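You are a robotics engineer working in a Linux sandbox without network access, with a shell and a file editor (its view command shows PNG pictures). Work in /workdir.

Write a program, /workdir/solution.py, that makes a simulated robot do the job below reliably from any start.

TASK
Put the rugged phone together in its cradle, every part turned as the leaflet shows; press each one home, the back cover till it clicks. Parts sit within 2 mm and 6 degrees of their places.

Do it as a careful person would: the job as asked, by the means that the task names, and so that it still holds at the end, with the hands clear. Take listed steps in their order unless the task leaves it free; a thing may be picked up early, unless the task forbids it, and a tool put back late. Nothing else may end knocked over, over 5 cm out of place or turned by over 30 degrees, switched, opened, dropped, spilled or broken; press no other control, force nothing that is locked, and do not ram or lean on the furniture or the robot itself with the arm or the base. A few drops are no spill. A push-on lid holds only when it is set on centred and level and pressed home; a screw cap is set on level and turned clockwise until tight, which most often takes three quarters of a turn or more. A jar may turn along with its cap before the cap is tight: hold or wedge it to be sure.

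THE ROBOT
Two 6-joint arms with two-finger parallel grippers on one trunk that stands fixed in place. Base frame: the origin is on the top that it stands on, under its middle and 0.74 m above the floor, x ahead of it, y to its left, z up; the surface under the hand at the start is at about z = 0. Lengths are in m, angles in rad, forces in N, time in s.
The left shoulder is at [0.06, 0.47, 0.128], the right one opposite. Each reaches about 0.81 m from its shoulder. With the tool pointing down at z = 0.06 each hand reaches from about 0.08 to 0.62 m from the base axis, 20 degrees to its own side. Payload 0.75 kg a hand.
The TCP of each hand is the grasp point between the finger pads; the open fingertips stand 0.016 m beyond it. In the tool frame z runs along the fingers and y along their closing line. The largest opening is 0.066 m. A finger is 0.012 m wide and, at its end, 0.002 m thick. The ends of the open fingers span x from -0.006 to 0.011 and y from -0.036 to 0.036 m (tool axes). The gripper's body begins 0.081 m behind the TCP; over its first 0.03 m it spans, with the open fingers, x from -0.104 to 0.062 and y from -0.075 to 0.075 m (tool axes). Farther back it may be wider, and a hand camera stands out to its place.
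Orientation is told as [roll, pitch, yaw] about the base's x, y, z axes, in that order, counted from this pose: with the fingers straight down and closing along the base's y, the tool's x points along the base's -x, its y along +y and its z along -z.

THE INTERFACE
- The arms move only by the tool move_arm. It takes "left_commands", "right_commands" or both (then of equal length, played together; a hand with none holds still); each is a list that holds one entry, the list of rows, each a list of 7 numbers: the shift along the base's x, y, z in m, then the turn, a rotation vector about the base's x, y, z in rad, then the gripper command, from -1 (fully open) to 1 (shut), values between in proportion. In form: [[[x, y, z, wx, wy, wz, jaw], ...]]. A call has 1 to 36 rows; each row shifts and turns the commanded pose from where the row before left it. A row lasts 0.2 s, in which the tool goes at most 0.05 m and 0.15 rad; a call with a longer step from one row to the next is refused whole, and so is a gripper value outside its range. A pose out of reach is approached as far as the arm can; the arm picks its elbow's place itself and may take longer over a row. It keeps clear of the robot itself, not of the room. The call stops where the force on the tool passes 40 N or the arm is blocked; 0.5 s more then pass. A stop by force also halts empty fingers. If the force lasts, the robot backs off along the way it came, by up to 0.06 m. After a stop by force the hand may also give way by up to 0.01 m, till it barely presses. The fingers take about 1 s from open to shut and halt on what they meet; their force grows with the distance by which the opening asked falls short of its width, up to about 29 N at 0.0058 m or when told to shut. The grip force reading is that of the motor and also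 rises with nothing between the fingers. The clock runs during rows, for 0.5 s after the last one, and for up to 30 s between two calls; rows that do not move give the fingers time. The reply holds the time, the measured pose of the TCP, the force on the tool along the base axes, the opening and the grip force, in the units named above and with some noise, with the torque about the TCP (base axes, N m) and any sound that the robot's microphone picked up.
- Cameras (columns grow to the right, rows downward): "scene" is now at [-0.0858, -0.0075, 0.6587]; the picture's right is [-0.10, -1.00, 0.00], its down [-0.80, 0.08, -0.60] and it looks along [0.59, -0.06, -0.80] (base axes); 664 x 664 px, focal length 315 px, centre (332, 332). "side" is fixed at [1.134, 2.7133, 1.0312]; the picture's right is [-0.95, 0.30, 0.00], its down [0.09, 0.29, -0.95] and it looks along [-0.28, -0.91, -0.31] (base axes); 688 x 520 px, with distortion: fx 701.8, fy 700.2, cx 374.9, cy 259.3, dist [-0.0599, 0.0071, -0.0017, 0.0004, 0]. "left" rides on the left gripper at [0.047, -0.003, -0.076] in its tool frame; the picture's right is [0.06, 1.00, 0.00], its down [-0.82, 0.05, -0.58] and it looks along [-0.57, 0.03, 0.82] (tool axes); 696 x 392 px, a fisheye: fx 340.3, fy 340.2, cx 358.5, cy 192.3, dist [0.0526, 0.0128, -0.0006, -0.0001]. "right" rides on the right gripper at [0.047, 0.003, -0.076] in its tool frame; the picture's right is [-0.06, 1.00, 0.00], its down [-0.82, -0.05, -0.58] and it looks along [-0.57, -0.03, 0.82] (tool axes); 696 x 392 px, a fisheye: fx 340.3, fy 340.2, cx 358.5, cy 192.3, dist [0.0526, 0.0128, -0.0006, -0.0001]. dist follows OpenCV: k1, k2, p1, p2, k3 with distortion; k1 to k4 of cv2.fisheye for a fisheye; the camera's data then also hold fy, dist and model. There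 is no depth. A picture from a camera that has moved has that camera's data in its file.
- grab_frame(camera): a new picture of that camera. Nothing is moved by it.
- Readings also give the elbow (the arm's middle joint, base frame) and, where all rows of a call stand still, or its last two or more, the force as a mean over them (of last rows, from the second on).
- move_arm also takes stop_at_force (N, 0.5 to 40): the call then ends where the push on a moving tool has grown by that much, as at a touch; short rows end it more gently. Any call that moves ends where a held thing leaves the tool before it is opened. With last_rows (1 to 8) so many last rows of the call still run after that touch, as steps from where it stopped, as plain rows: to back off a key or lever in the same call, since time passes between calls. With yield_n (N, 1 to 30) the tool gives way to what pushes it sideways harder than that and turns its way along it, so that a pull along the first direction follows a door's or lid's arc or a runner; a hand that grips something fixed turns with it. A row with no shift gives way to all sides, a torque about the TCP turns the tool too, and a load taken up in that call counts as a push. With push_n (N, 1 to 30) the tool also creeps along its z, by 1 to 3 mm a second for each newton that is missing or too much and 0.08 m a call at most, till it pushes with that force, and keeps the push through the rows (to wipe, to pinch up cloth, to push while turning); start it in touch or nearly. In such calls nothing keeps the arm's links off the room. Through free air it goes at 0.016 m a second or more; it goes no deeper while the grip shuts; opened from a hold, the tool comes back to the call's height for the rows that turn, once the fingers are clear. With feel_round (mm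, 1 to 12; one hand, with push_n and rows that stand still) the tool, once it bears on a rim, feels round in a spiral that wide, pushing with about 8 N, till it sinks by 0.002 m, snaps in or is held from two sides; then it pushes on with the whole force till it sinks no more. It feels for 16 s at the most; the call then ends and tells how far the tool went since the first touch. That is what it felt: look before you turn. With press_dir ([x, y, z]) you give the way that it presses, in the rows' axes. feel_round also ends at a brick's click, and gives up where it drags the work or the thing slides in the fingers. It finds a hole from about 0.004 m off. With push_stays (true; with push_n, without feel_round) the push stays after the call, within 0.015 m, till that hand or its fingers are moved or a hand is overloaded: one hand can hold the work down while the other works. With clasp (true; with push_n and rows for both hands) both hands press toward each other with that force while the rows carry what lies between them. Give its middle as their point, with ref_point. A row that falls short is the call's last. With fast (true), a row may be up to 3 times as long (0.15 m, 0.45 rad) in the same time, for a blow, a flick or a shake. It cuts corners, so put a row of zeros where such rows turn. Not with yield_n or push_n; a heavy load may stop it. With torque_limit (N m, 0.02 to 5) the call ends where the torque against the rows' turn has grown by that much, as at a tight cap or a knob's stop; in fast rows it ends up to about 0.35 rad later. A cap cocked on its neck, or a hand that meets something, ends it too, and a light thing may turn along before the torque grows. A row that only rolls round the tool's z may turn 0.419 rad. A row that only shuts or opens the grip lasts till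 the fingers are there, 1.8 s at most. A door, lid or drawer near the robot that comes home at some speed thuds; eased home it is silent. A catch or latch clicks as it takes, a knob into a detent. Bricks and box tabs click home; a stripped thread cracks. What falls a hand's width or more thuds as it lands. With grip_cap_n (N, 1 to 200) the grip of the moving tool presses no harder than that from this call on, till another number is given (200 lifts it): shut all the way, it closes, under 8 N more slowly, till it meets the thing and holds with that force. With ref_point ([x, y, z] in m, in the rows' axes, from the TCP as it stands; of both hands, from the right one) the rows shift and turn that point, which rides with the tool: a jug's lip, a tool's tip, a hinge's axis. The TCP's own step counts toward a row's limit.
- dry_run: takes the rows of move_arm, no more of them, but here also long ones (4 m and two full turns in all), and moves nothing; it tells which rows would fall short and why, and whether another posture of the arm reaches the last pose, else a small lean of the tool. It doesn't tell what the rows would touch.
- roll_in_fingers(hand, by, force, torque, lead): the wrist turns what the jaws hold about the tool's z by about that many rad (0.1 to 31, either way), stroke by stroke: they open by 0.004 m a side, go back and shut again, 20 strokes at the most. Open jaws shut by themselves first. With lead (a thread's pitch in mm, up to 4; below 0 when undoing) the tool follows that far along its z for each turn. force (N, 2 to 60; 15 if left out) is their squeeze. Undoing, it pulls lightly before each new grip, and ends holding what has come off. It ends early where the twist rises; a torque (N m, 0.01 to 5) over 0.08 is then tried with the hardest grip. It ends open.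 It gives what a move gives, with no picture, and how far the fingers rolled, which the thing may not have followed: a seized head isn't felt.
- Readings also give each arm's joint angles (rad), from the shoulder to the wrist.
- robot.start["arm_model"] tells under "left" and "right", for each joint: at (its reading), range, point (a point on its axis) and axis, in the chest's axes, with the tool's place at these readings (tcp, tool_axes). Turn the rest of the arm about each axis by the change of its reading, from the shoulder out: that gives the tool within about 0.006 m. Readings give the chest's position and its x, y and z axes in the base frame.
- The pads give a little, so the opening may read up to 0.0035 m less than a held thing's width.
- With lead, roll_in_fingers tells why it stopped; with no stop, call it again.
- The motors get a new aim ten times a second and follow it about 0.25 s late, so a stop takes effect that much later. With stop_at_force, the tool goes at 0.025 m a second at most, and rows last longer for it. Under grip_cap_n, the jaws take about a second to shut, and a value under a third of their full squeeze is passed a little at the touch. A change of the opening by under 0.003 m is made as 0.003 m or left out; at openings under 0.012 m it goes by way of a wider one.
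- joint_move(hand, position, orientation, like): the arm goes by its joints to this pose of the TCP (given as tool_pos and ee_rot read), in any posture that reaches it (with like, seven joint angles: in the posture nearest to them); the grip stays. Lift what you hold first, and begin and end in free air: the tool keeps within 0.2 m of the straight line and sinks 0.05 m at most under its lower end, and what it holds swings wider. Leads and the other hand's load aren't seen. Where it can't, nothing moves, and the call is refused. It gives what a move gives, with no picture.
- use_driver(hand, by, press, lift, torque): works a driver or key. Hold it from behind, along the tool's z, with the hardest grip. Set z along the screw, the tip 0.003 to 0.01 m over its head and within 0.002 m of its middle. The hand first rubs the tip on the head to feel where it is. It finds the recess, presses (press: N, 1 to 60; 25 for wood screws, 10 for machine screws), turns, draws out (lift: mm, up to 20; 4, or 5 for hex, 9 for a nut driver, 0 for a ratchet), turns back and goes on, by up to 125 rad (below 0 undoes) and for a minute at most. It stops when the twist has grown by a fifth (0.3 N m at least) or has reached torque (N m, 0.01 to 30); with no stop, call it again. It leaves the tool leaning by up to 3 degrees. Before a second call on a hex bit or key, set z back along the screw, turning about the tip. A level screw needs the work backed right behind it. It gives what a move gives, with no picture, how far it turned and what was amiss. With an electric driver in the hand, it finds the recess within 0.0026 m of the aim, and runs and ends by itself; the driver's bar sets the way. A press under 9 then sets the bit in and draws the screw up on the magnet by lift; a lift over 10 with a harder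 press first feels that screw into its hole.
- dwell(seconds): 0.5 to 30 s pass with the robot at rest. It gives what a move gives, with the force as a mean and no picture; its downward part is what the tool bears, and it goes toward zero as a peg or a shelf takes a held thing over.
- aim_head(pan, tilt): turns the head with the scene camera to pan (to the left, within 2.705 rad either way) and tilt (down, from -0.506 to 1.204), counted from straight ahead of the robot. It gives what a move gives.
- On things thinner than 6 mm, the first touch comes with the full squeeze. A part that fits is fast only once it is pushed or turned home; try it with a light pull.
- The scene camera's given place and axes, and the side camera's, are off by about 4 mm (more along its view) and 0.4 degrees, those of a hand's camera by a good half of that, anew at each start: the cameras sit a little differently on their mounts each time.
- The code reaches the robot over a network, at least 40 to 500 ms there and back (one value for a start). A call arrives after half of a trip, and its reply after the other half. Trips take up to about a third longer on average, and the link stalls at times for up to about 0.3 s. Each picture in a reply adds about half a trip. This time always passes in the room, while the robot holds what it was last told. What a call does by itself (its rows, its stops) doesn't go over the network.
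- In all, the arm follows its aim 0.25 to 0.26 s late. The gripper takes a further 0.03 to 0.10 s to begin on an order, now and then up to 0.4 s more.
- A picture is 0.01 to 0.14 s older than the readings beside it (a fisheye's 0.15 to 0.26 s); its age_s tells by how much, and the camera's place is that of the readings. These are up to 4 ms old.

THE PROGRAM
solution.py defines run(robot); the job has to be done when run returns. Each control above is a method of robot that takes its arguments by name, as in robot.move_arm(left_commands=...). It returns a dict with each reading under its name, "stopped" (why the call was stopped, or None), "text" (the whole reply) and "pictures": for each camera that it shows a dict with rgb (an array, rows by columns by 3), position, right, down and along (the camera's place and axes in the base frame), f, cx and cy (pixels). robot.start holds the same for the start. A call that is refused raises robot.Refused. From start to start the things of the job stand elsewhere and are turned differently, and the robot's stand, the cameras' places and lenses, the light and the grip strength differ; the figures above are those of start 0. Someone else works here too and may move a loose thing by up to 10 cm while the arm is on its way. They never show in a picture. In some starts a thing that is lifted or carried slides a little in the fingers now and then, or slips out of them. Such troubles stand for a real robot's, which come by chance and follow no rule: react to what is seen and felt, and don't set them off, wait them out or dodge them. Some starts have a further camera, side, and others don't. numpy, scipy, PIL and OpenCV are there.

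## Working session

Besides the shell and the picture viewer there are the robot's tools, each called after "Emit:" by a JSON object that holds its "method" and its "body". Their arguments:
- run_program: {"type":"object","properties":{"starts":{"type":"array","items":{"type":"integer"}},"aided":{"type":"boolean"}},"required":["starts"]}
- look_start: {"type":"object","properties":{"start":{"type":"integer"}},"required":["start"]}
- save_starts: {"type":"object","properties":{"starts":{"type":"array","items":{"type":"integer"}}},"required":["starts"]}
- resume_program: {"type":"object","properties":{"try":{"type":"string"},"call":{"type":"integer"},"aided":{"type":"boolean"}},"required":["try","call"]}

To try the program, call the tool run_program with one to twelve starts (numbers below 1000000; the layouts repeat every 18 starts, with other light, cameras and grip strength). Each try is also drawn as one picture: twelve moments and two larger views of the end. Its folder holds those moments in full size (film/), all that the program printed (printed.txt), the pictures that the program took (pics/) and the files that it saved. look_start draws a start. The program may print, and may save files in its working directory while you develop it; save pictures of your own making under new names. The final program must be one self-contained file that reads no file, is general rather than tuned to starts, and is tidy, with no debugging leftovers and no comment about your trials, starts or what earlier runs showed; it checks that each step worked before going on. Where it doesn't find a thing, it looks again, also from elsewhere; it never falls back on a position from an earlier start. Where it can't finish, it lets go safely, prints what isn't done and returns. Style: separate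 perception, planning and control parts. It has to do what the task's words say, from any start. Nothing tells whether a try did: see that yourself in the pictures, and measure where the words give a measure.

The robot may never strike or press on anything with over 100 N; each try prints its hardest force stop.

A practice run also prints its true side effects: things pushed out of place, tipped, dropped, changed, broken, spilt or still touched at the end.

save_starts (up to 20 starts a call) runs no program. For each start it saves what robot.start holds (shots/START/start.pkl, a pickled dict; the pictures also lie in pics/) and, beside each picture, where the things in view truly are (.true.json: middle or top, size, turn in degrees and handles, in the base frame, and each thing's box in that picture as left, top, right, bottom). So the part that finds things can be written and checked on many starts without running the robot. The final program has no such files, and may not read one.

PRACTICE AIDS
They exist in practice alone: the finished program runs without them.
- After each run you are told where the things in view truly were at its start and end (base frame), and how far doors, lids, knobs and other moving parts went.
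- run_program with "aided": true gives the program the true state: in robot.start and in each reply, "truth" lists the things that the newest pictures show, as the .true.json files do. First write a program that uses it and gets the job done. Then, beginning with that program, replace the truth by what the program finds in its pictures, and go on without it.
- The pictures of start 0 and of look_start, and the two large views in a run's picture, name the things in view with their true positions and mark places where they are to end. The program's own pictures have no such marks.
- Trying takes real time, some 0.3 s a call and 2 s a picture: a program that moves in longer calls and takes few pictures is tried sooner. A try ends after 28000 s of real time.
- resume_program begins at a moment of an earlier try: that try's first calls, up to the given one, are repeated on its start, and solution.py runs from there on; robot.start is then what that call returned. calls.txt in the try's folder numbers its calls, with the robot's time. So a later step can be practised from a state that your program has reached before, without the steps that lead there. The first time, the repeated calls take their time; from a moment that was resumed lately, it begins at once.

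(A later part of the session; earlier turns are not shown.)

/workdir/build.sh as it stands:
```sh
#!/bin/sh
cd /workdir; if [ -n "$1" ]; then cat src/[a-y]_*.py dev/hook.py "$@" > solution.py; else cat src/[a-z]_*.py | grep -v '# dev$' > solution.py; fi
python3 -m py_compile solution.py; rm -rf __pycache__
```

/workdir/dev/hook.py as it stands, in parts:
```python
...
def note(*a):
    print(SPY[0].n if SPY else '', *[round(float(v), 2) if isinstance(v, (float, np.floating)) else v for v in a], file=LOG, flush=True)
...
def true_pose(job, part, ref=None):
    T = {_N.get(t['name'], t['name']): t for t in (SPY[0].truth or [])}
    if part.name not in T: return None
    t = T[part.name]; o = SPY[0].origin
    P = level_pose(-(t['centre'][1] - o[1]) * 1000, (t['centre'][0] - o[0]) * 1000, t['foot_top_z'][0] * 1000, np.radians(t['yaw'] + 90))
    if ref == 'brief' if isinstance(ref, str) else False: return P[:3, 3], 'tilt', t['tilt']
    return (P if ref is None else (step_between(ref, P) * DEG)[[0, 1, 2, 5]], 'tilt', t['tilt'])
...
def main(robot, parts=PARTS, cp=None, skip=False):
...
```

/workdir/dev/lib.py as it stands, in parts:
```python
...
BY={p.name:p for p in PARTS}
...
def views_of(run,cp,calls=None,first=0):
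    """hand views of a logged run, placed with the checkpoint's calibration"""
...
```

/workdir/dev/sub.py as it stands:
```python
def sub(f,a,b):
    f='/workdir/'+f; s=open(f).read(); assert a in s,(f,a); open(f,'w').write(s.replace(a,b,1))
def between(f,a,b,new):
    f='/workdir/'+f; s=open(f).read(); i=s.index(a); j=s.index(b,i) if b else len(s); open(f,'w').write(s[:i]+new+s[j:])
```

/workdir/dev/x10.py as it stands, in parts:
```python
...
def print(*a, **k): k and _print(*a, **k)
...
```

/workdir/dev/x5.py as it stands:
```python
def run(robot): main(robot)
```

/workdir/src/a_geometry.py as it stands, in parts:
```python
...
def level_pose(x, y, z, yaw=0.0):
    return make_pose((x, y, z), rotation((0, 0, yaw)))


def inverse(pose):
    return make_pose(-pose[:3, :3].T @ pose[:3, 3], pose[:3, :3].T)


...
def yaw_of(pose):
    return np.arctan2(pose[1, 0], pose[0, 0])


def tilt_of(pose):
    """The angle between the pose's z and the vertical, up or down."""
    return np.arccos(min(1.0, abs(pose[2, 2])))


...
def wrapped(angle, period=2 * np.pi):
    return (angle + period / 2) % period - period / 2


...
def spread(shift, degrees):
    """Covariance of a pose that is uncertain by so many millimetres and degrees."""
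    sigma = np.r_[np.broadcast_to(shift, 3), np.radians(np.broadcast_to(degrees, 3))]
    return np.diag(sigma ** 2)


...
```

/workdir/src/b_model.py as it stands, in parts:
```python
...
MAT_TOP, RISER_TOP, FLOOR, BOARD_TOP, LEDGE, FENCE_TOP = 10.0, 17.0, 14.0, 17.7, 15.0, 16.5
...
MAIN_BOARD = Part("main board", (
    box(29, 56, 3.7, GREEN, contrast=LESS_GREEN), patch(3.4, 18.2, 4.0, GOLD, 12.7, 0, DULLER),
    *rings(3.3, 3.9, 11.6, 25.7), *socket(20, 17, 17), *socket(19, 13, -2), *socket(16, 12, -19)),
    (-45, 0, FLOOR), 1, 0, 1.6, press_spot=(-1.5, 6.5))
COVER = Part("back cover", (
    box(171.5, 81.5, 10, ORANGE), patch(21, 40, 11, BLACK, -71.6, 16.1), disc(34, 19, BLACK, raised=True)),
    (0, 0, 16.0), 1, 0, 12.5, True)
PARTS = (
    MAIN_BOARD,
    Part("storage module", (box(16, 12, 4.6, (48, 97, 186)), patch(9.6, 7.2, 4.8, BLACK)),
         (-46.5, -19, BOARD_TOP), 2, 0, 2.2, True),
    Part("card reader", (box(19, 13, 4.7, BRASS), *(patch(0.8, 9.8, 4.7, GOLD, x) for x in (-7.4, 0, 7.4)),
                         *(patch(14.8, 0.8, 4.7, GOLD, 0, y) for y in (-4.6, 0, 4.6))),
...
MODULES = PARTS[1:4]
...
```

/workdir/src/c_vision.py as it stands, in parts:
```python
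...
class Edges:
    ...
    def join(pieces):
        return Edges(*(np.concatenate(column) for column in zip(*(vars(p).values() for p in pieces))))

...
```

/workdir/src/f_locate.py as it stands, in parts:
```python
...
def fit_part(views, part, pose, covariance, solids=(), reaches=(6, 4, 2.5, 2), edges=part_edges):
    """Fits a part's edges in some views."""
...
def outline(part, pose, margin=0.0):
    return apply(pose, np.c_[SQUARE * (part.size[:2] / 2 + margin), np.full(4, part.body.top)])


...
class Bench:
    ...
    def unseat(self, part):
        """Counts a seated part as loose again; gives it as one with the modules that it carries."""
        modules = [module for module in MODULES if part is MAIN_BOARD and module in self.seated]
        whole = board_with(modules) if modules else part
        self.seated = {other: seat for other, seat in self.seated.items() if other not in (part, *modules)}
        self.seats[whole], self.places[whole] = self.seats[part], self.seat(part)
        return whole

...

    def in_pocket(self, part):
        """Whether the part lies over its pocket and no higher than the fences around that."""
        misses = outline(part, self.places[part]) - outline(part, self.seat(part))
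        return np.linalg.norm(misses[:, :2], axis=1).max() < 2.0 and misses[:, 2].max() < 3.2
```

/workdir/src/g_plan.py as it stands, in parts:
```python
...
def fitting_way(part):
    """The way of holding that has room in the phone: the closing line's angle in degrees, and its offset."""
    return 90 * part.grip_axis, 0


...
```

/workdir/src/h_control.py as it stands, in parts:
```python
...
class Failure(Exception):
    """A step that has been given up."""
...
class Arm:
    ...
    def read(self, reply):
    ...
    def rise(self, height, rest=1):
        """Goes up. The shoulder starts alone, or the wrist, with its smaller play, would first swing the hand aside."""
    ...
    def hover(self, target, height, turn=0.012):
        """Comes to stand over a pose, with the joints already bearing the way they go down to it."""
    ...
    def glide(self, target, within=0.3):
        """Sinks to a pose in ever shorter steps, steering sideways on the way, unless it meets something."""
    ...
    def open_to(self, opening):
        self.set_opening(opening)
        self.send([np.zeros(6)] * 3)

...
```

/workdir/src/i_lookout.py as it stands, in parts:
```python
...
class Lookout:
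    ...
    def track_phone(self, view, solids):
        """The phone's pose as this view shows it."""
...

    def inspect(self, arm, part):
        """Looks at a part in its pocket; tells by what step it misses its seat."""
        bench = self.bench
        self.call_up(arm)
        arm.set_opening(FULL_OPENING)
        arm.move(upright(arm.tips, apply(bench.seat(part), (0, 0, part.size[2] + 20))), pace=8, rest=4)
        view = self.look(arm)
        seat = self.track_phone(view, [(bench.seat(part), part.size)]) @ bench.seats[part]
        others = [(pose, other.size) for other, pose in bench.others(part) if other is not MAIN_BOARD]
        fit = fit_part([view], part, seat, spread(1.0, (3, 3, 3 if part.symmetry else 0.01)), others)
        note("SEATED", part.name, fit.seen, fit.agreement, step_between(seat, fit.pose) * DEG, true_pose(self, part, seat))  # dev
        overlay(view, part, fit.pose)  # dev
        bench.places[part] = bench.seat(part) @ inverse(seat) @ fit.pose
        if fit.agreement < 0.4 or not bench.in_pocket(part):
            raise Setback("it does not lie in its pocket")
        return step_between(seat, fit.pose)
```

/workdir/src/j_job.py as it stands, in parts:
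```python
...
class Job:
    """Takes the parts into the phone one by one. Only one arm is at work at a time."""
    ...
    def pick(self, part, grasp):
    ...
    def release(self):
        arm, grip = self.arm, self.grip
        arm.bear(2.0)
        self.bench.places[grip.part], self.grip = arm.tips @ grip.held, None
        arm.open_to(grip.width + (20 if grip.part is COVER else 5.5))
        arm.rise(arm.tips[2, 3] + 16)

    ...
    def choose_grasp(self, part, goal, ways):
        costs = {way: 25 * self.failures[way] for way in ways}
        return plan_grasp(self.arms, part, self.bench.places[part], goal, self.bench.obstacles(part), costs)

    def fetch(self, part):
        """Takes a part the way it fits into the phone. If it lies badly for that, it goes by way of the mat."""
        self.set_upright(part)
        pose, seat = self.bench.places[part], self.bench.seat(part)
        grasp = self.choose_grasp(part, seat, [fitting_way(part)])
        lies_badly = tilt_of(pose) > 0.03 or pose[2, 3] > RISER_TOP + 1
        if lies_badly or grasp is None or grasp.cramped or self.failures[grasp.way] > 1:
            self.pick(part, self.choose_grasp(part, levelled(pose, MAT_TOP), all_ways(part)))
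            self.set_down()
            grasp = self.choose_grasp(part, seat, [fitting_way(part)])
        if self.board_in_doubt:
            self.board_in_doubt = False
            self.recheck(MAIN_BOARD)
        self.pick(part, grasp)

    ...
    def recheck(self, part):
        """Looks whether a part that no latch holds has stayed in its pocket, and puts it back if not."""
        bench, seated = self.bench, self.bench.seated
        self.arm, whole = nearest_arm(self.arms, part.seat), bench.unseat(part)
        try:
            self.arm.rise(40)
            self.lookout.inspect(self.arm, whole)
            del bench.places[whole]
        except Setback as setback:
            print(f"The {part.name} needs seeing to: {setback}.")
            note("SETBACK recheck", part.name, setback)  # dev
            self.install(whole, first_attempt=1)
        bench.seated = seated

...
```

```bash
cd /workdir; cat > /tmp/a.py <<'E'
import re,glob,numpy as np,collections
num=lambda l:[float(x) for x in re.findall(r'-?\d+\.?\d*(?:e-?\d+)?',l)]
R=collections.defaultdict(list)
for f in sorted(glob.glob('/workdir/runs/0[23]*/notes.txt')):
    if int(f.split('/')[-2][:3])<21: continue
    cur=None
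    def flush():
        if cur and cur['n']: R[cur['key']].append('%d%s%s'%(cur['n'],'f'*cur['f'],'p'*cur['p']))
    for l in open(f):
        w=l.split()
        if len(w)<2: continue
        if w[1]=='pick':
            flush(); arm='left' if 'left' in w else 'right'; name=' '.join(w[2:w.index(arm)])
            v=num(l[l.index('['):]); cur=dict(key=(name,arm,int(round(np.degrees(np.arcsin(min(1,np.hypot(v[0],v[1]))))/3)*3)),n=0,f=0,p=0,ins=False)
        elif cur is None: continue
        elif w[1]=='hold': cur['ins']=True
        elif w[1]=='set': cur['ins']=False
        elif w[1]=='glide' and cur['ins']: cur['n']+=1
        elif w[1]=='FELT': cur['f']+=1
        elif w[1]=='PRESSED' and 'True' in l: cur['p']+=1
    flush()
for k in sorted(R): print(k,' '.join(R[k]))
E
python3 /tmp/a.py
```

```text
('back cover', 'left', 0) 3ff 4ff 1f
('back cover', 'left', 3) 1
('back cover', 'right', 0) 2 2 9fff 3 10f 3
('back cover', 'right', 3) 4 3 1 6f 3 4ff 2 1 1
('back cover', 'right', 9) 1 2 4 1 1f 3
('battery', 'left', 0) 2 1 6 1 2 10f 9 4 3
('battery', 'left', 3) 2f 2
('battery', 'left', 12) 2
('battery', 'right', 3) 3
('battery', 'right', 9) 1
('battery', 'right', 12) 3f 2 3 1f
('battery', 'right', 18) 2 1 4 1 5
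('card reader', 'left', 0) 1 1 1 1 1 3 1 3 1 1 1 1 1 1 2 1 2
('card reader', 'left', 3) 2 3 4 1
('card reader', 'left', 9) 1 1 2 4fp 9ffp 4 3
('card reader', 'right', 18) 1 8fp
('charging board', 'right', 0) 5f 3f 4f 5f 3f 4fp 3fp 2fp 3fp 2fp 2f 4fp 3fp 2fp 2fp 3fp 3fp 5fp 3fp 4fp 2ffp 2f 2fp 5fp
('charging board', 'right', 3) 2
('coin motor', 'left', 3) 1
('coin motor', 'right', 0) 2 2 2 3 2 1 1 2 2 2 3 1
('coin motor', 'right', 3) 4 2 1 1
('coin motor', 'right', 9) 1 3 2f 2 1
('earphone socket', 'right', 0) 2 2 2 3 2 1 1 1 3 1 3 3 2 2 1 3 2 1 1 2 2 3 2
('earphone socket', 'right', 12) 1 3
('earpiece', 'left', 0) 4 2 2 3 2 3 1 3 2 1 1 2 3 1 1 1 2 1 2 2 2 1 1 3 1 1
('front camera', 'left', 0) 2 3 1 1 2 1 1 1 2 1 1 1 2 1 2 1 1 1 1 2 1 1 1 1 2 3
('loudspeaker', 'right', 0) 4 2 2 5 6ff 1 1 2 2 2 3 2 2 1 3 1 10 10 10 1 1 4 1 2 1 4
('main board', 'left', 0) 2 2 2 2 4 1 2 1 2 2 3 1 3 1 1 3ff 2 2 1 1 2 2 4 4ff 1 2 2 1 1 5
('main board', 'left', 3) 1 1
('main camera', 'left', 0) 2 1 1 1 2f 1 1 1 1 1 1 1 1 1 1 1 1 1 1 1 1 6ff 1 2 2
('shield can', 'left', 0) 3 2 1 1 1f 2 1 2 1 5 1 2 1 1 2f 4 1 2 4ff 2f 2 1
('shield can', 'left', 3) 1 1 2 1 2 1
('shield can', 'left', 12) 6 2
('storage module', 'left', 0) 2 3 1 1 1 1 1 2 1 1 1 2 2 1 2 1 2 3 1 4fp 1 1 1 1 1 1f 1 3f 4 7fp
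('wide camera', 'left', 0) 1 1 1 1 1 1 1 2 2 2 1 2 1 1 1 2 1 1 1 3 1 1 1 1 1 2 1
```

```bash
cd /workdir; grep -l "did not go into" runs/0[23]*/notes.txt; grep -H "did not go into" runs/0[23]*/notes.txt | cut -c1-150
```

```text
runs/020_start6/notes.txt
runs/026_start24/notes.txt
runs/028_start32/notes.txt
runs/029_start35/notes.txt
runs/020_start6/notes.txt:    raise Setback(f"the {part.name} did not go into its pocket")
runs/020_start6/notes.txt:sol.Setback: the charging board did not go into its pocket
runs/026_start24/notes.txt:2226 SETBACK back cover it did not go into its pocket
runs/028_start32/notes.txt:1624 SETBACK loudspeaker it did not go into its pocket
runs/028_start32/notes.txt:1720 SETBACK loudspeaker it did not go into its pocket
runs/028_start32/notes.txt:1815 SETBACK loudspeaker it did not go into its pocket
runs/029_start35/notes.txt:1724 SETBACK battery it did not go into its pocket
```

```bash
cd /workdir; awk '$1>=1525 && $1<=1625' runs/028_start32/notes.txt | grep "hold\|glide\|pick\|DEPTH" | cut -c1-150 | head -14; echo; awk '$1>=1620 && $1<=1725' runs/029_start35/notes.txt | grep "glide\|pick\|DEPTH\|FELT" | cut -c1-150; echo; awk '$1>=2100 && $1<=2226' runs/026_start24/notes.txt | grep "glide\|pick\|DEPTH\|FELT\|HELD" | cut -c1-150
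```

```text
1528 hold 63.0 0.81 [ 3.34 -0.    2.46] [ 0.88 -0.   -0.    0.05  4.3  -0.27] 28.9
1552 pick loudspeaker right [ 0.  0. -1.] (90, 0) 14.0
1564 glide [-0.45  0.59 -0.4   0.02 -0.27  0.14] [-0.2 -0.   1. ]
1568 hold 81.35 0.97 [-1.76 -0.03  4.99] [-1.   -0.03  0.    0.04 -0.34 -0.16] 28.9
1571 hold 81.35 0.87 [-1.63 -0.09  4.99] [-0.88 -0.09  0.   -0.05  0.18  0.09] 28.9
1573 glide [  1.74  -1.25 -11.78  -0.47  -0.41   0.19] [-1.93  1.26  9.3 ]
1577 hold 81.35 0.91 [-1.62 -0.12  4.99] [-0.87 -0.12  0.   -0.05  0.33  0.11] 28.9
1578 glide [ -0.22  -0.97 -11.88  -0.06   0.11   0.47] [-1.11  0.58  7.2 ]
1582 hold 81.35 0.93 [-1.62 -0.09  4.99] [-0.87 -0.09  0.   -0.04  0.28  0.1 ] 28.9
1584 glide [ -0.25  -0.85 -11.84  -0.21  -0.14  -0.03] [ 5.23 -1.39  8.8 ]
1588 hold 81.35 0.93 [-1.64 -0.13  4.99] [-0.89 -0.13  0.   -0.07  0.29  0.18] 28.9
1590 glide [  1.66  -1.47 -11.88  -0.23  -0.32   0.21] [-0.11  0.5   8.7 ]
1594 hold 81.35 0.94 [-1.64 -0.13  4.99] [-0.89 -0.13  0.   -0.05  0.24  0.1 ] 28.9
1596 glide [  0.71  -0.9  -11.87  -0.25  -0.12  -0.19] [ 0.08  0.8  11.7 ]

1633 pick battery left [ 0.  0. -1.] (90, 0) 10.9
1646 glide [ 0.06 -0.5  -0.37  0.06 -0.13 -0.57] [-0.11 -0.3   1.5 ]
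1655 glide [ -1.41  -0.73 -11.83  -0.4    0.24  -0.16] [1.2  0.08 6.5 ]
1662 glide [ -1.39  -1.62 -10.16  -0.28  -0.9    0.03] [2.92 1.04 6.5 ]
1670 glide [ -0.96  -0.53 -10.41  -0.22  -3.     0.04] [-0.9   0.12  8.  ]
1678 glide [ -2.68  -0.99 -10.9   -0.42   1.71   0.74] [ 2.48 -1.05  8.3 ]
1686 glide [-0.01  0.99 -9.58  0.17  0.5  -0.72] [-2.04 -1.76  7.6 ]
1692 glide [-0.34 -0.57 -9.15 -0.5  -0.42  0.28] [-2.1   0.04  6.  ]
1698 glide [-1.98 -0.75 -8.46  0.07 -0.87 -0.11] [2.34 1.75 8.  ]
1705 glide [-1.23 -0.84 -8.92 -0.33 -2.84  0.38] [0.41 0.39 6.4 ]
1711 glide [-3.34 -1.54 -7.88 -0.12  6.62 -0.71] [2.94 2.14 7.  ]
1719 glide [-0.63 -0.46 -6.11 -0.21  2.53  0.33] [ 0.29 -0.61  7.9 ]
1719 DEPTH battery 3.88 6.09 [-0.46 -0.44] 7.9
1722 FELT battery 3.88 5.34 [-1.28 -0.75] [-1.05 -1.08  1.8 ]

2103 pick back cover right [ 0.  0. -1.] (0, 0) 14
2115 glide [ 0.31  0.51 -0.31  0.05  0.07 -0.38] [-1.1  -0.18  0.7 ]
2127 glide [ 1.27 -0.41 -5.67 -0.41 -0.2  -0.58] [-3.79  0.38  9.8 ]
2140 glide [ 1.84 -2.12 -5.77 -5.72  0.09 -0.36] [-0.38  0.91  9.8 ]
2149 glide [ 0.8  -0.28 -5.5  -0.55 -0.57  0.07] [-1.59  0.73  9.8 ]
2160 glide [ 2.46  0.25 -4.95  3.96 -0.43 -0.16] [-0.58  0.91  9.5 ]
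2173 glide [ 0.44  1.61 -4.28  1.95  0.05 -0.61] [-0.24 -2.    8.3 ]
2184 glide [ 0.6  -0.9  -5.   -0.05 -0.3  -0.78] [-0.82 -1.18  5.7 ]
2184 DEPTH back cover 12.99 5.0 [ 0.52 -0.89] 5.7
2187 FELT back cover 12.99 5.02 [ 1.78 -1.95] [ 2.29 -0.46  4.05]
2196 HELDPRESS back cover False [ 4.88 -2.24 -4.6   0.07 -0.17 -4.4 ] [ 5.24 -2.34  5.56]
2205 glide [ 1.41 -0.57 -5.71 -6.21  0.19  0.21] [-1.18  0.82  6.  ]
2211 glide [ 0.53  0.41 -8.88 -0.19 -0.08  0.32] [-2.29  0.35  5.7 ]
2217 glide [ 0.93 -0.18 -8.15 -1.74 -0.08 -0.2 ] [ 0.28 -0.81  6.8 ]
2225 glide [ 0.46 -0.47 -9.46 -1.06 -0.39  0.53] [ 0.09 -0.7   6.5 ]
```

```bash
cd /workdir; cat > /tmp/a.py <<'E'
exec(open('/workdir/dev/lib.py').read())
import os,re
def test(run,calls):
    cps=sorted(int(re.findall(r'cp(\d+)',f)[0]) for f in glob.glob(run+'/cp*.pkl'))
    for n,name in calls:
        cp=max(c for c in cps if c<n)
        job,V=views_of(run,'cp%d.pkl'%cp,{n}); view=V[n][0]; b=job.bench
        for d in ('places','seats','seated'): setattr(b,d,{BY[p.name]:v for p,v in getattr(b,d).items() if p.name in BY})
        b.places.pop(BY['shield can'],None) if run.endswith('36') else 0
        part=b.unseat(BY[name])
        seat=job.lookout.track_phone(view,[(b.seat(part),part.size)])@b.seats[part]
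        others=[(pose,o.size) for o,pose in b.others(part) if o is not MAIN_BOARD]
        out=[]
        for cov in (spread(1.0,(3,3,3 if part.symmetry else .01)),spread((1,1,.02),(.05,.05,3 if part.symmetry else .01))):
            f=fit_part([view],part,seat,cov,others); m=outline(part,f.pose)-outline(part,seat)
            out.append('%.2f lat %.2f z %.2f'%(f.agreement,np.linalg.norm(m[:,:2],axis=1).max(),m[:,2].max()))
        print(run[-7:],n,name,' | '.join(out))
N=['main board','earpiece','earphone socket','coin motor','loudspeaker','battery']
test('/workdir/runs/030_start38',[(227,N[0]),(270,N[0]),(312,N[0]),*zip((893,895,901,903,905,912),N)])
test('/workdir/runs/030_start39',[(243,N[0]),(407,N[0]),(464,N[0]),*zip((1063,1065,1071,1073,1075,1077),N)])
test('/workdir/runs/029_start36',[(580,N[0])])
E
python3 /tmp/a.py
```

```text
start38 227 main board 0.75 lat 0.65 z 1.78 | 0.76 lat 0.30 z 0.00
start38 270 main board 0.87 lat 0.66 z 1.57 | 0.85 lat 0.48 z 0.01
start38 312 main board 0.81 lat 0.73 z 2.38 | 0.71 lat 0.43 z 0.01
start38 893 main board 0.65 lat 1.05 z 2.70 | 0.75 lat 0.52 z 0.00
start38 895 earpiece 0.92 lat 0.13 z -0.24 | 0.91 lat 0.26 z -0.00
start38 901 earphone socket 0.97 lat 0.42 z -0.33 | 0.97 lat 0.29 z -0.00
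start38 903 coin motor 1.00 lat 0.26 z 0.13 | 1.00 lat 0.30 z 0.00
start38 905 loudspeaker 0.76 lat 0.35 z 1.02 | 0.74 lat 0.23 z 0.00
start38 912 battery 0.74 lat 0.76 z 3.31 | 0.61 lat 1.05 z 0.00
start39 243 main board 0.78 lat 0.47 z 0.60 | 0.77 lat 0.50 z 0.01
start39 407 main board 0.71 lat 0.60 z 2.83 | 0.69 lat 0.13 z 0.00
start39 464 main board 0.73 lat 0.49 z 2.02 | 0.66 lat 0.39 z 0.00
start39 1063 main board 0.62 lat 0.98 z 2.86 | 0.69 lat 0.63 z 0.00
start39 1065 earpiece 0.93 lat 0.22 z -0.09 | 0.94 lat 0.32 z -0.00
start39 1071 earphone socket 0.96 lat 0.37 z 0.16 | 0.96 lat 0.35 z 0.00
start39 1073 coin motor 0.98 lat 0.34 z 0.14 | 0.98 lat 0.39 z 0.00
start39 1075 loudspeaker 0.72 lat 0.79 z 0.85 | 0.71 lat 0.57 z 0.00
start39 1077 battery 0.79 lat 2.19 z 3.54 | 0.68 lat 0.37 z 0.01
start36 580 main board 0.36 lat 0.79 z 1.93 | 0.27 lat 0.92 z 0.01
```

```bash
cd /workdir; cat > /tmp/e.py <<'E'
exec(open('/workdir/dev/sub.py').read())
sub('src/i_lookout.py','''    def inspect(self, arm, part):
        """Looks at a part in its pocket; tells by what step it misses its seat."""''','''    def inspect(self, arm, part, doubt=1.0):
        """Looks at a part in its pocket, doubting its height by so much; tells by what step it misses its seat."""''')
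sub('src/i_lookout.py','''        fit = fit_part([view], part, seat, spread(1.0, (3, 3, 3 if part.symmetry else 0.01)), others)
''','''        covariance = spread((1.0, 1.0, doubt), (3 * doubt, 3 * doubt, 3 if part.symmetry else 0.01))
        fit = fit_part([view], part, seat, covariance, others)
''')
sub('src/j_job.py','self.lookout.inspect(self.arm, whole)','self.lookout.inspect(self.arm, whole, doubt=0.02)')
between('src/f_locate.py','    def in_pocket','\n\n\n' if 0 else '','''    def in_pocket(self, part):
        """Whether the part lies square over its pocket and no higher than the fences around that."""
        pose, seat = self.places[part], self.seat(part)
        misses = outline(part, pose) - outline(part, seat)
        square = not part.symmetry or abs(wrapped(yaw_of(pose) - yaw_of(seat))) < np.radians(3.5)
        return square and np.linalg.norm(misses[:, :2], axis=1).max() < 2.0 and misses[:, 2].max() < 3.2


''')
sub('src/j_job.py','''(20 if grip.part is COVER else 5.5))''','''(20 if grip.part is COVER else 12 if grip.part in MODULES else 5.5))''')
between('src/j_job.py','''        lies_badly = tilt_of(pose)''','''            self.pick(part, self.choose''','''        lies_badly = tilt_of(pose) > 0.03 or pose[2, 3] > RISER_TOP + 1
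        awkward = grasp is None or grasp.cramped or part in MODULES and tilt_of(grasp.hold) > 0.1
        if lies_badly or awkward or self.failures[grasp.way] > 1:
''')
E
python3 /tmp/e.py; cat > dev/x11.py <<'E'
_rng = np.random.default_rng()
def knock(job, part):
    bench = job.bench; seated = bench.seated; whole = bench.unseat(part)
    job.arm.rise(45)
    job.pick(whole, job.choose_grasp(whole, bench.seat(whole), [fitting_way(whole)]))
    a = _rng.uniform(0, 6.28); r = _rng.uniform(2, 6); arm = job.arm
    target = bench.seat(whole) @ level_pose(r * np.cos(a), r * np.sin(a), 4.5 if part is MAIN_BOARD else 10, np.radians(_rng.uniform(-6, 6))) @ inverse(job.grip.held)
    arm.hover(target, 8, 0.03); arm.glide(target, 1.0); arm.open_to(job.grip.width + 6); arm.rise(45); job.grip = None
    del bench.places[whole]; bench.seated = seated
    note('KNOCKED', part.name, true_pose(job, part, bench.seat(part)))
_install = Job.install
def install(self, part, first_attempt=0):
    if not first_attempt:
        try:
            if part in PARTS[2:5]: self.board_in_doubt = False; knock(self, MAIN_BOARD); self.board_in_doubt = True
            if part is COVER: knock(self, [p for p in PARTS[6:] if not p.snaps][_rng.integers(5)])
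        except Setback as s: note('EXC knock', s); raise Failure('knock')
    _install(self, part, first_attempt)
Job.install = install
def run(robot): main(robot)
E
./build.sh dev/x11.py
```

```text
(no output)
```

Emit:
{"method": "run_program", "body": {"starts": [39,40,41,42], "aided": true}}

```text
start 39: the program ran to its end; ended at 424 s after 255 calls; force stops 0; side effects: none; picture: runs/031_start39/film.png
truly, at the start (base frame, m): phone main board middle [0.43, 0.135, 0.02], turned -82.0 degrees; earpiece middle [0.295, 0.195, 0.021], turned -15.0 degrees; earphone socket middle [0.27, -0.19, 0.021], turned -76.0 degrees; loudspeaker middle [0.34, -0.18, 0.021], turned -20.0 degrees; coin motor middle [0.43, -0.125, 0.021], turned -90.0 degrees; rugged battery middle [0.44, -0.055, 0.021], turned -85.0 degrees; shield can middle [0.455, 0.065, 0.02], turned -100.0 degrees; card reader middle [0.43, 0.015, 0.02], turned -78.0 degrees; storage module middle [0.45, 0.195, 0.02], turned -10.0 degrees; main camera middle [0.33, 0.12, 0.022], turned -75.0 degrees; wide camera middle [0.37, 0.185, 0.022], turned -102.0 degrees; front camera middle [0.265, 0.13, 0.021], turned -70.0 degrees; charging board middle [0.435, -0.185, 0.021], turned -100.0 degrees; back cover middle [0.301, -0.31, 0.02], turned 85.0 degrees; phone frame middle [0.31, -0.03, 0.014], turned -90.0 degrees; phone work board middle [0.355, -0.03, 0.009], turned -90.0 degrees
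truly, at the end (base frame, m): phone main board middle [0.31, 0.014, 0.017], turned -91.0 degrees; earpiece middle [0.295, 0.195, 0.021], turned -15.0 degrees; earphone socket middle [0.27, -0.19, 0.021], turned -76.0 degrees; loudspeaker middle [0.34, -0.18, 0.021], turned -20.0 degrees; rugged battery middle [0.44, -0.055, 0.021], turned -85.0 degrees; shield can middle [0.455, 0.065, 0.02], turned -100.0 degrees; card reader middle [0.43, 0.015, 0.02], turned -78.0 degrees; storage module middle [0.291, 0.016, 0.02], turned -91.0 degrees; main camera middle [0.33, 0.12, 0.022], turned -75.0 degrees; front camera middle [0.265, 0.13, 0.021], turned -70.0 degrees; charging board middle [0.435, -0.185, 0.021], turned -100.0 degrees; back cover middle [0.301, -0.31, 0.02], turned 85.0 degrees; yellow small plug middle [0.256, 0.351, 0.009], turned 90.0 degrees; blue flat plug middle [0.264, 0.389, 0.009], turned 90.0 degrees; yellow lead middle [0.397, 0.351, 0.007]; blue lead middle [0.407, 0.389, 0.007]
ring handling of the above exception, another exception occurred:

Traceback (most recent call last):
  File "solution.py", line 2112, in main
    try: job.install(part)
         ~~~~~~~~~~~^^^^^^
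  File "solution.py", line 2137, in install
    except Setback as s: note('EXC knock', s); raise Failure('knock')
                                               ^^^^^^^^^^^^^^^^^^^^^^
sol.Failure: knock

start 40: the program ran to its end; ended at 2284 s after 1582 calls; force stops 0; side effects: none; picture: runs/031_start40/film.png
truly, at the start (base frame, m): phone main board middle [0.38, 0.185, 0.02], turned -82.0 degrees; earpiece middle [0.245, 0.245, 0.021], turned -15.0 degrees; earphone socket middle [0.22, -0.14, 0.021], turned -76.0 degrees; loudspeaker middle [0.29, -0.13, 0.021], turned -20.0 degrees; coin motor middle [0.38, -0.075, 0.021], turned -90.0 degrees; rugged battery middle [0.39, -0.005, 0.021], turned -85.0 degrees; shield can middle [0.405, 0.115, 0.02], turned -100.0 degrees; card reader middle [0.38, 0.065, 0.02], turned -78.0 degrees; storage module middle [0.4, 0.245, 0.02], turned -10.0 degrees; main camera middle [0.28, 0.17, 0.022], turned -75.0 degrees; wide camera middle [0.32, 0.235, 0.022], turned -102.0 degrees; front camera middle [0.215, 0.18, 0.021], turned -70.0 degrees; charging board middle [0.385, -0.135, 0.021], turned -100.0 degrees; back cover middle [0.32, -0.235, 0.02], turned 0.0 degrees; phone work board middle [0.305, 0.02, 0.009], turned -90.0 degrees; phone frame middle [0.26, 0.02, 0.014], turned -90.0 degrees
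truly, at the end (base frame, m): phone main board middle [0.26, 0.065, 0.017], turned -90.0 degrees; earpiece middle [0.235, 0.093, 0.018], turned -90.0 degrees; earphone socket middle [0.236, -0.053, 0.018], turned -90.0 degrees; loudspeaker middle [0.276, -0.034, 0.018], turned -90.0 degrees; coin motor middle [0.243, -0.034, 0.018], turned -90.0 degrees; rugged battery middle [0.26, 0.013, 0.018], turned -90.0 degrees; shield can middle [0.277, 0.067, 0.021], turned -91.0 degrees; card reader middle [0.258, 0.067, 0.021], turned -91.0 degrees; storage module middle [0.241, 0.067, 0.021], turned -90.0 degrees; main camera middle [0.286, 0.092, 0.019], turned -90.0 degrees; wide camera middle [0.267, 0.092, 0.019], turned -90.0 degrees; front camera middle [0.251, 0.092, 0.018], turned -90.0 degrees; charging board middle [0.27, -0.053, 0.018], turned -90.0 degrees; back cover middle [0.26, 0.02, 0.026], turned -90.0 degrees; yellow small plug middle [0.206, 0.401, 0.009], turned 90.0 degrees; blue flat plug middle [0.214, 0.439, 0.009], turned 90.0 degrees
The main board needs seeing to: it does not lie in its pocket.
Setback with the main board: it does not lie in its pocket.
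The earpiece needs seeing to: it does not lie in its pocket.

start 41: the program ran to its end; ended at 1817 s after 1187 calls; force stops 0; side effects: none; picture: runs/031_start41/film.png
truly, at the start (base frame, m): phone main board middle [0.38, 0.185, 0.02], turned -82.0 degrees; earpiece middle [0.245, 0.245, 0.021], turned -15.0 degrees; earphone socket middle [0.22, -0.14, 0.021], turned -76.0 degrees; loudspeaker middle [0.29, -0.13, 0.021], turned -20.0 degrees; coin motor middle [0.38, -0.075, 0.021], turned -90.0 degrees; rugged battery middle [0.39, -0.005, 0.021], turned -85.0 degrees; shield can middle [0.405, 0.115, 0.02], turned -100.0 degrees; card reader middle [0.38, 0.065, 0.02], turned -78.0 degrees; storage module middle [0.4, 0.245, 0.02], turned -10.0 degrees; main camera middle [0.28, 0.17, 0.022], turned -75.0 degrees; wide camera middle [0.32, 0.235, 0.022], turned -102.0 degrees; front camera middle [0.215, 0.18, 0.021], turned -70.0 degrees; charging board middle [0.385, -0.135, 0.021], turned -100.0 degrees; back cover middle [0.309, -0.273, 0.02], turned 168.0 degrees; phone frame middle [0.26, 0.02, 0.014], turned -90.0 degrees; phone work board middle [0.305, 0.02, 0.009], turned -90.0 degrees
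truly, at the end (base frame, m): phone main board middle [0.259, 0.065, 0.017], turned -90.0 degrees; earpiece middle [0.233, 0.092, 0.018], turned -90.0 degrees; earphone socket middle [0.236, -0.053, 0.018], turned -90.0 degrees; loudspeaker middle [0.276, -0.034, 0.018], turned -90.0 degrees; coin motor middle [0.243, -0.034, 0.018], turned -90.0 degrees; rugged battery middle [0.259, 0.013, 0.018], turned -90.0 degrees; shield can middle [0.276, 0.067, 0.021], turned -91.0 degrees; card reader middle [0.257, 0.067, 0.021], turned -90.0 degrees; storage module middle [0.24, 0.067, 0.021], turned -89.0 degrees; main camera middle [0.285, 0.093, 0.019], turned -91.0 degrees; wide camera middle [0.266, 0.093, 0.019], turned -90.0 degrees; front camera middle [0.25, 0.093, 0.018], turned -90.0 degrees; charging board middle [0.27, -0.053, 0.018], turned -90.0 degrees; back cover middle [0.26, 0.021, 0.026], turned -90.0 degrees; yellow small plug middle [0.206, 0.401, 0.009], turned 90.0 degrees; blue flat plug middle [0.213, 0.439, 0.009], turned 90.0 degrees
The battery needs seeing to: it does not lie in its pocket.

start 42: the program ran to its end; ended at 2163 s after 1523 calls; force stops 0; side effects: none; picture: runs/031_start42/film.png
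truly, at the start (base frame, m): phone main board middle [0.38, 0.135, 0.02], turned -82.0 degrees; earpiece middle [0.245, 0.195, 0.021], turned -15.0 degrees; earphone socket middle [0.22, -0.19, 0.021], turned -76.0 degrees; loudspeaker middle [0.29, -0.18, 0.021], turned -20.0 degrees; coin motor middle [0.38, -0.125, 0.021], turned -90.0 degrees; rugged battery middle [0.39, -0.055, 0.021], turned -85.0 degrees; shield can middle [0.405, 0.065, 0.02], turned -100.0 degrees; card reader middle [0.38, 0.015, 0.02], turned -78.0 degrees; storage module middle [0.4, 0.195, 0.02], turned -10.0 degrees; main camera middle [0.28, 0.12, 0.022], turned -75.0 degrees; wide camera middle [0.32, 0.185, 0.022], turned -102.0 degrees; front camera middle [0.215, 0.13, 0.021], turned -70.0 degrees; charging board middle [0.385, -0.185, 0.021], turned -100.0 degrees; back cover middle [0.327, -0.265, 0.02], turned -9.0 degrees; phone work board middle [0.305, -0.03, 0.009], turned -90.0 degrees; phone frame middle [0.26, -0.03, 0.014], turned -90.0 degrees
truly, at the end (base frame, m): phone main board middle [0.259, 0.015, 0.017], turned -90.0 degrees; earpiece middle [0.233, 0.042, 0.018], turned -90.0 degrees; earphone socket middle [0.236, -0.103, 0.018], turned -90.0 degrees; loudspeaker middle [0.276, -0.084, 0.018], turned -90.0 degrees; coin motor middle [0.243, -0.084, 0.018], turned -90.0 degrees; rugged battery middle [0.259, -0.037, 0.018], turned -90.0 degrees; shield can middle [0.276, 0.017, 0.021], turned -90.0 degrees; card reader middle [0.257, 0.017, 0.021], turned -89.0 degrees; storage module middle [0.24, 0.017, 0.021], turned -90.0 degrees; main camera middle [0.284, 0.043, 0.019], turned -90.0 degrees; wide camera middle [0.265, 0.043, 0.019], turned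 -90.0 degrees; front camera middle [0.249, 0.043, 0.018], turned -90.0 degrees; charging board middle [0.27, -0.103, 0.018], turned -90.0 degrees; back cover middle [0.26, -0.029, 0.026], turned -90.0 degrees; yellow small plug middle [0.206, 0.351, 0.009], turned 90.0 degrees; blue flat plug middle [0.213, 0.389, 0.009], turned 90.0 degrees
The main board needs seeing to: it does not lie in its pocket.
The main board needs seeing to: it does not lie in its pocket.
The battery needs seeing to: it does not lie in its pocket.
```

```bash
cd /workdir; for r in 39 40 41 42; do echo == $r; grep "KNOCKED\|SETBACK\|SEEK\|EXC\|SEATED main\|HOME main" runs/031_start$r/notes.txt | tail -n +4 | cut -c1-175; done; awk '$1>=190' runs/031_start39/notes.txt | grep -v "look\|slid\|mark\|liftoff\|risen" | head -40 | cut -c1-150
```

```text
== 39
251 EXC knock the left arm was stopped: stopped in row 1 (left hand): the held thing left the tool; the commanded pose is now the measured one
251 EXC failed card reader (array([[  0.98,  -0.21,   0.  , -45.  ],
251 EXC Traceback (most recent call last):
    except Setback as s: note('EXC knock', s); raise Failure('knock')
== 40
239 KNOCKED main board (array([-0.59,  2.82,  0.  ,  1.01]), 'tilt', 3)
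241 SEATED main board 445.1 0.56 [-0.45  0.8   0.01  0.01  0.    0.46] (array([-0.46,  2.71, -0.13,  1.08]), 'tilt', 3)
350 KNOCKED main board (array([4.43, 2.02, 2.  , 0.87]), 'tilt', 0)
352 SEATED main board 379.2 0.41 [-0.53  0.98  0.    0.01  0.    1.07] (array([4.53, 2.35, 1.97, 0.97]), 'tilt', 0)
510 KNOCKED main board (array([-1.4 ,  1.23,  0.  , -3.35]), 'tilt', 5)
512 SEATED main board 300.45 0.26 [ 0.13  0.84  0.   -0.   -0.   -0.66] (array([-1.31,  0.74,  0.05, -3.15]), 'tilt', 5)
512 SETBACK recheck main board it does not lie in its pocket
523 SEEK main board 3 1.53 [-46.11   0.89  15.71] 4.83 (array([ 0.11,  0.11, -1.71,  0.28]), 'tilt', 5)
623 SEATED main board 300.45 0.66 [-0.26 -1.08  2.58 -2.72  0.64  0.5 ] (array([ 0.32, -0.35, -0.13, -0.14]), 'tilt', 0)
623 SETBACK main board it does not lie in its pocket
634 SEEK main board 3 1.42 [-44.66   0.3   14.61] 1.07 (array([ 0.66, -0.3 , -0.61, -0.58]), 'tilt', 0)
724 SEATED main board 300.45 0.81 [-0.57  0.4   1.38  0.87  1.09  0.06] (array([-0.43, -0.31, -0.02, -0.01]), 'tilt', 0)
742 SEATED main board 300.45 0.84 [ 0.3   0.2   1.07  0.8  -0.74  0.04] (array([ 0.82, -0.26, -0.01, -0.02]), 'tilt', 0)
742 HOME main board 0.09 1.07 1.09
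1388 KNOCKED earpiece (array([-1.06, -3.02,  0.  , -8.77]), 'tilt', 18)
1390 SEATED main board 300.45 0.76 [ 0.44 -0.17  0.    0.01 -0.   -0.11] (array([ 0.07, -0.1 ,  0.09,  0.27]), 'tilt', 0)
1392 SETBACK recheck earpiece it does not lie in its pocket
1403 SEEK earpiece 3 1.71 [-72.85 -30.33  16.19] 17.68 (array([ -0.15,   1.33,  -2.19, 177.1 ]), 'tilt', 18)
== 41
213 KNOCKED main board (array([-0.15,  2.41,  0.  ,  0.87]), 'tilt', 3)
215 SEATED main board 445.1 0.51 [-0.27 -0.59  0.    0.01  0.    0.89] (array([-0.06,  1.12,  0.  ,  1.19]), 'tilt', 3)
346 KNOCKED main board (array([-0.21, -4.59,  0.  , -0.72]), 'tilt', 3)
348 SEATED main board 379.2 0.46 [-0.35  0.24  0.   -0.    0.   -0.93] (array([-0.33, -4.43,  0.04, -0.81]), 'tilt', 3)
459 KNOCKED main board (array([-0.67,  4.35,  0.  ,  1.2 ]), 'tilt', 3)
461 SEATED main board 300.45 0.45 [-0.17  0.39  0.    0.    0.01  0.58] (array([-0.77,  4.51, -0.04,  1.29]), 'tilt', 3)
1006 KNOCKED battery (array([-0.  , -4.72,  2.  , -3.95]), 'tilt', 0)
1008 SEATED main board 268.15 0.73 [ 0.25 -0.32  0.   -0.01  0.01  0.09] (array([-0.15,  0.  ,  0.12,  0.09]), 'tilt', 0)
1027 SETBACK recheck battery it does not lie in its pocket
1038 SEEK battery 3 1.42 [ 7.85 -4.27 17.81] 4.99 (array([ 0.15, -0.73, -1.81, -0.56]), 'tilt', 0)
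== 42
217 KNOCKED main board (array([-0.83, -5.94,  3.  , -6.08]), 'tilt', 0)
268 SEATED main board 418.75 0.26 [ 0.02  0.42 -0.   -0.01  0.    0.1 ] (array([-0.73, -6.32,  3.02, -5.93]), 'tilt', 0)
268 SETBACK recheck main board it does not lie in its pocket
279 SEEK main board 3 1.61 [-45.91  -6.43  16.44] 0.38 (array([-0.09,  0.43,  0.56, -0.31]), 'tilt', 0)
325 SEATED main board 445.1 0.82 [-0.38 -0.58  0.99 -1.65  0.46 -0.08] (array([-1.07,  0.04, -0.06, -0.04]), 'tilt', 0)
342 SEATED main board 445.1 0.84 [-0.5  -0.62  0.68 -1.23  0.47 -0.13] (array([-1.03,  0.25, -0.03, -0.16]), 'tilt', 0)
342 HOME main board 0.51 0.68 1.32
440 KNOCKED main board (array([-3.55,  4.35,  3.  , -2.26]), 'tilt', 0)
481 SEATED main board 379.2 0.21 [-0.61 -0.36  0.   -0.   -0.01  0.56] (array([-3.47,  3.87,  2.98, -2.08]), 'tilt', 0)
481 SETBACK recheck main board it does not lie in its pocket
492 SEEK main board 3 1.63 [-48.98   4.13  16.92] 0.7 (array([-0.02, -0.13,  0.08, -0.42]), 'tilt', 0)
553 SEATED main board 379.2 0.7 [ 0.16 -0.3   1.43 -1.95 -0.73 -0.05] (array([ 0.31,  0.09, -0.17, -0.29]), 'tilt', 0)
577 SEATED main board 379.2 0.76 [ 0.33 -0.2   1.17 -1.87 -1.16 -0.  ] (array([ 0.39,  0.88,  0.08, -0.26]), 'tilt', 0)
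577 HOME main board 0.46 1.17 2.2
676 KNOCKED main board (array([-0.47, -0.62,  0.  , -0.02]), 'tilt', 0)
678 SEATED main board 300.45 0.67 [ 0.26 -0.07  0.   -0.   -0.01 -0.02] (array([-0.31, -0.04, -0.12, -0.25]), 'tilt', 0)
1318 KNOCKED battery (array([ 2.22,  1.14,  0.  , -5.41]), 'tilt', 6)
1324 SEATED main board 300.45 0.75 [ 0.32 -0.26  0.   -0.   -0.   -0.33] (array([ 0.07, -0.42,  0.12, -0.57]), 'tilt', 0)
1338 SETBACK recheck battery it does not lie in its pocket
1349 SEEK battery 3 1.35 [10.55  0.8  18.39] 5.64 (array([-0.55,  0.2 , -4.39,  0.64]), 'tilt', 6)
192 DEPTH storage module 2.35 0.57 [-0.23 -0.22] 5.5
193 lean 6 [-45.09 -17.94  19.88] [0.89 0.28 9.71] 
194 lean 12 [-45.15 -17.89  19.97] [ 0.4  -0.08 11.37] 
195 lean 17 [-45.56 -18.09  19.77] [ 0.73  0.39 11.29] 
196 lean 22 [-46.27 -18.51  19.17] [ 4.3   2.2  20.49] ['heard: snap']
197 HELDPRESS storage module True [ 0.04  0.16  0.44 -1.23  0.3   0.25] [-3.04 -1.56  6.41]
201 CHECKPOINT
203 pick main board left [ 0.  0. -1.] (0, 0) 14
206 likeness 0.85
206 located 445.1 0.79 [-44.25   0.65  14.19] 0.11 (array([ 0.25,  0.35, -0.19, -0.11]), 'tilt', 0)
207 hover [-0.39 -0.1  -1.96 -0.39  0.36 -0.16]
212 located 890.2 0.74 [-44.39   0.58  14.22] -0.0 (array([ 0.39,  0.42, -0.22,  0.  ]), 'tilt', 0)
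212 gate [ 0.4   0.83  0.13 -0.12  0.21  0.26]
216 glide [-1.05 -0.62 -1.25 -0.13  0.26  0.21] [2.46 1.95 7.5 ]
217 rested [-1.19 -0.67 -1.33 -0.25  0.43  0.15] [2.29 0.45 4.6 ]
225 located 890.2 0.77 [-44.27   0.58  14.4 ] 0.1 (array([ 0.27,  0.42, -0.4 , -0.1 ]), 'tilt', 0)
225 gate [-2.03 -1.56 -0.68 -0.26  0.54 -0.02]
228 hover [-0.45 -0.28 -0.06  0.04  0.03 -0.04]
234 located 890.2 0.77 [-44.27   0.6   14.53] 0.08 (array([ 0.27,  0.4 , -0.53, -0.08]), 'tilt', 0)
234 gate [ 1.35  0.03  1.03 -0.03 -0.17 -0.17]
243 glide [-0.11  0.28 -0.65 -0.05 -0.07 -0.22] [-3.05 -2.46  5.8 ]
244 rested [-0.9  -0.46 -0.93 -0.16 -0.   -0.1 ] [-2.28 -0.95 -0.2 ]
245 grip 27.7 29 [-0.19 -1.01 -0.95 -0.05 -0.11 -0.1 ] [-3.09 -1.7   0.12]
248 hold 392.1 0.7 [ 1.22 -0.09  2.58] [ 0.22 -0.09  0.02 -0.41  1.3   0.33] 27.4
248 CHECKPOINT
249 hover [-0.25 -0.84 -1.44 -0.03  0.19 -0.04]
251 EXC knock the left arm was stopped: stopped in row 1 (left hand): the held thing left the tool; the commanded pose is now the measured one
251 EXC failed card reader (array([[  0.98,  -0.21,   0.  , -45.  ],
       [  0.21,   0.98,   0.  , 120.  ],
       [  0.  ,   0.  ,   1.  ,  17.  ],
       [  0.  ,   0.  ,   0.  ,   1.  ]]), 'tilt', 0)
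251 EXC Traceback (most recent call last):
  File "solution.py", line 2135, in install
    if part in PARTS[2:5]: self.board_in_doubt = False; knock(self, MAIN_BOARD); self.board_in_doubt = True
                                                        ~~~~~^^^^^^^^^^^^^^^^^^
  File "solution.py", line 2128, in knock
    arm.hover(target, 8, 0.03); arm.glide(target, 1.0); arm.open_to(job.grip.width + 6); arm.rise(45); job.grip = None
                                ~~~~~~~~~^^^^^^^^^^^^^
  File "solution.py", line 1524, in glide
    self.shift(slant * down + astray * np.clip(abs(astray), 0.5, 0.9), down)
```

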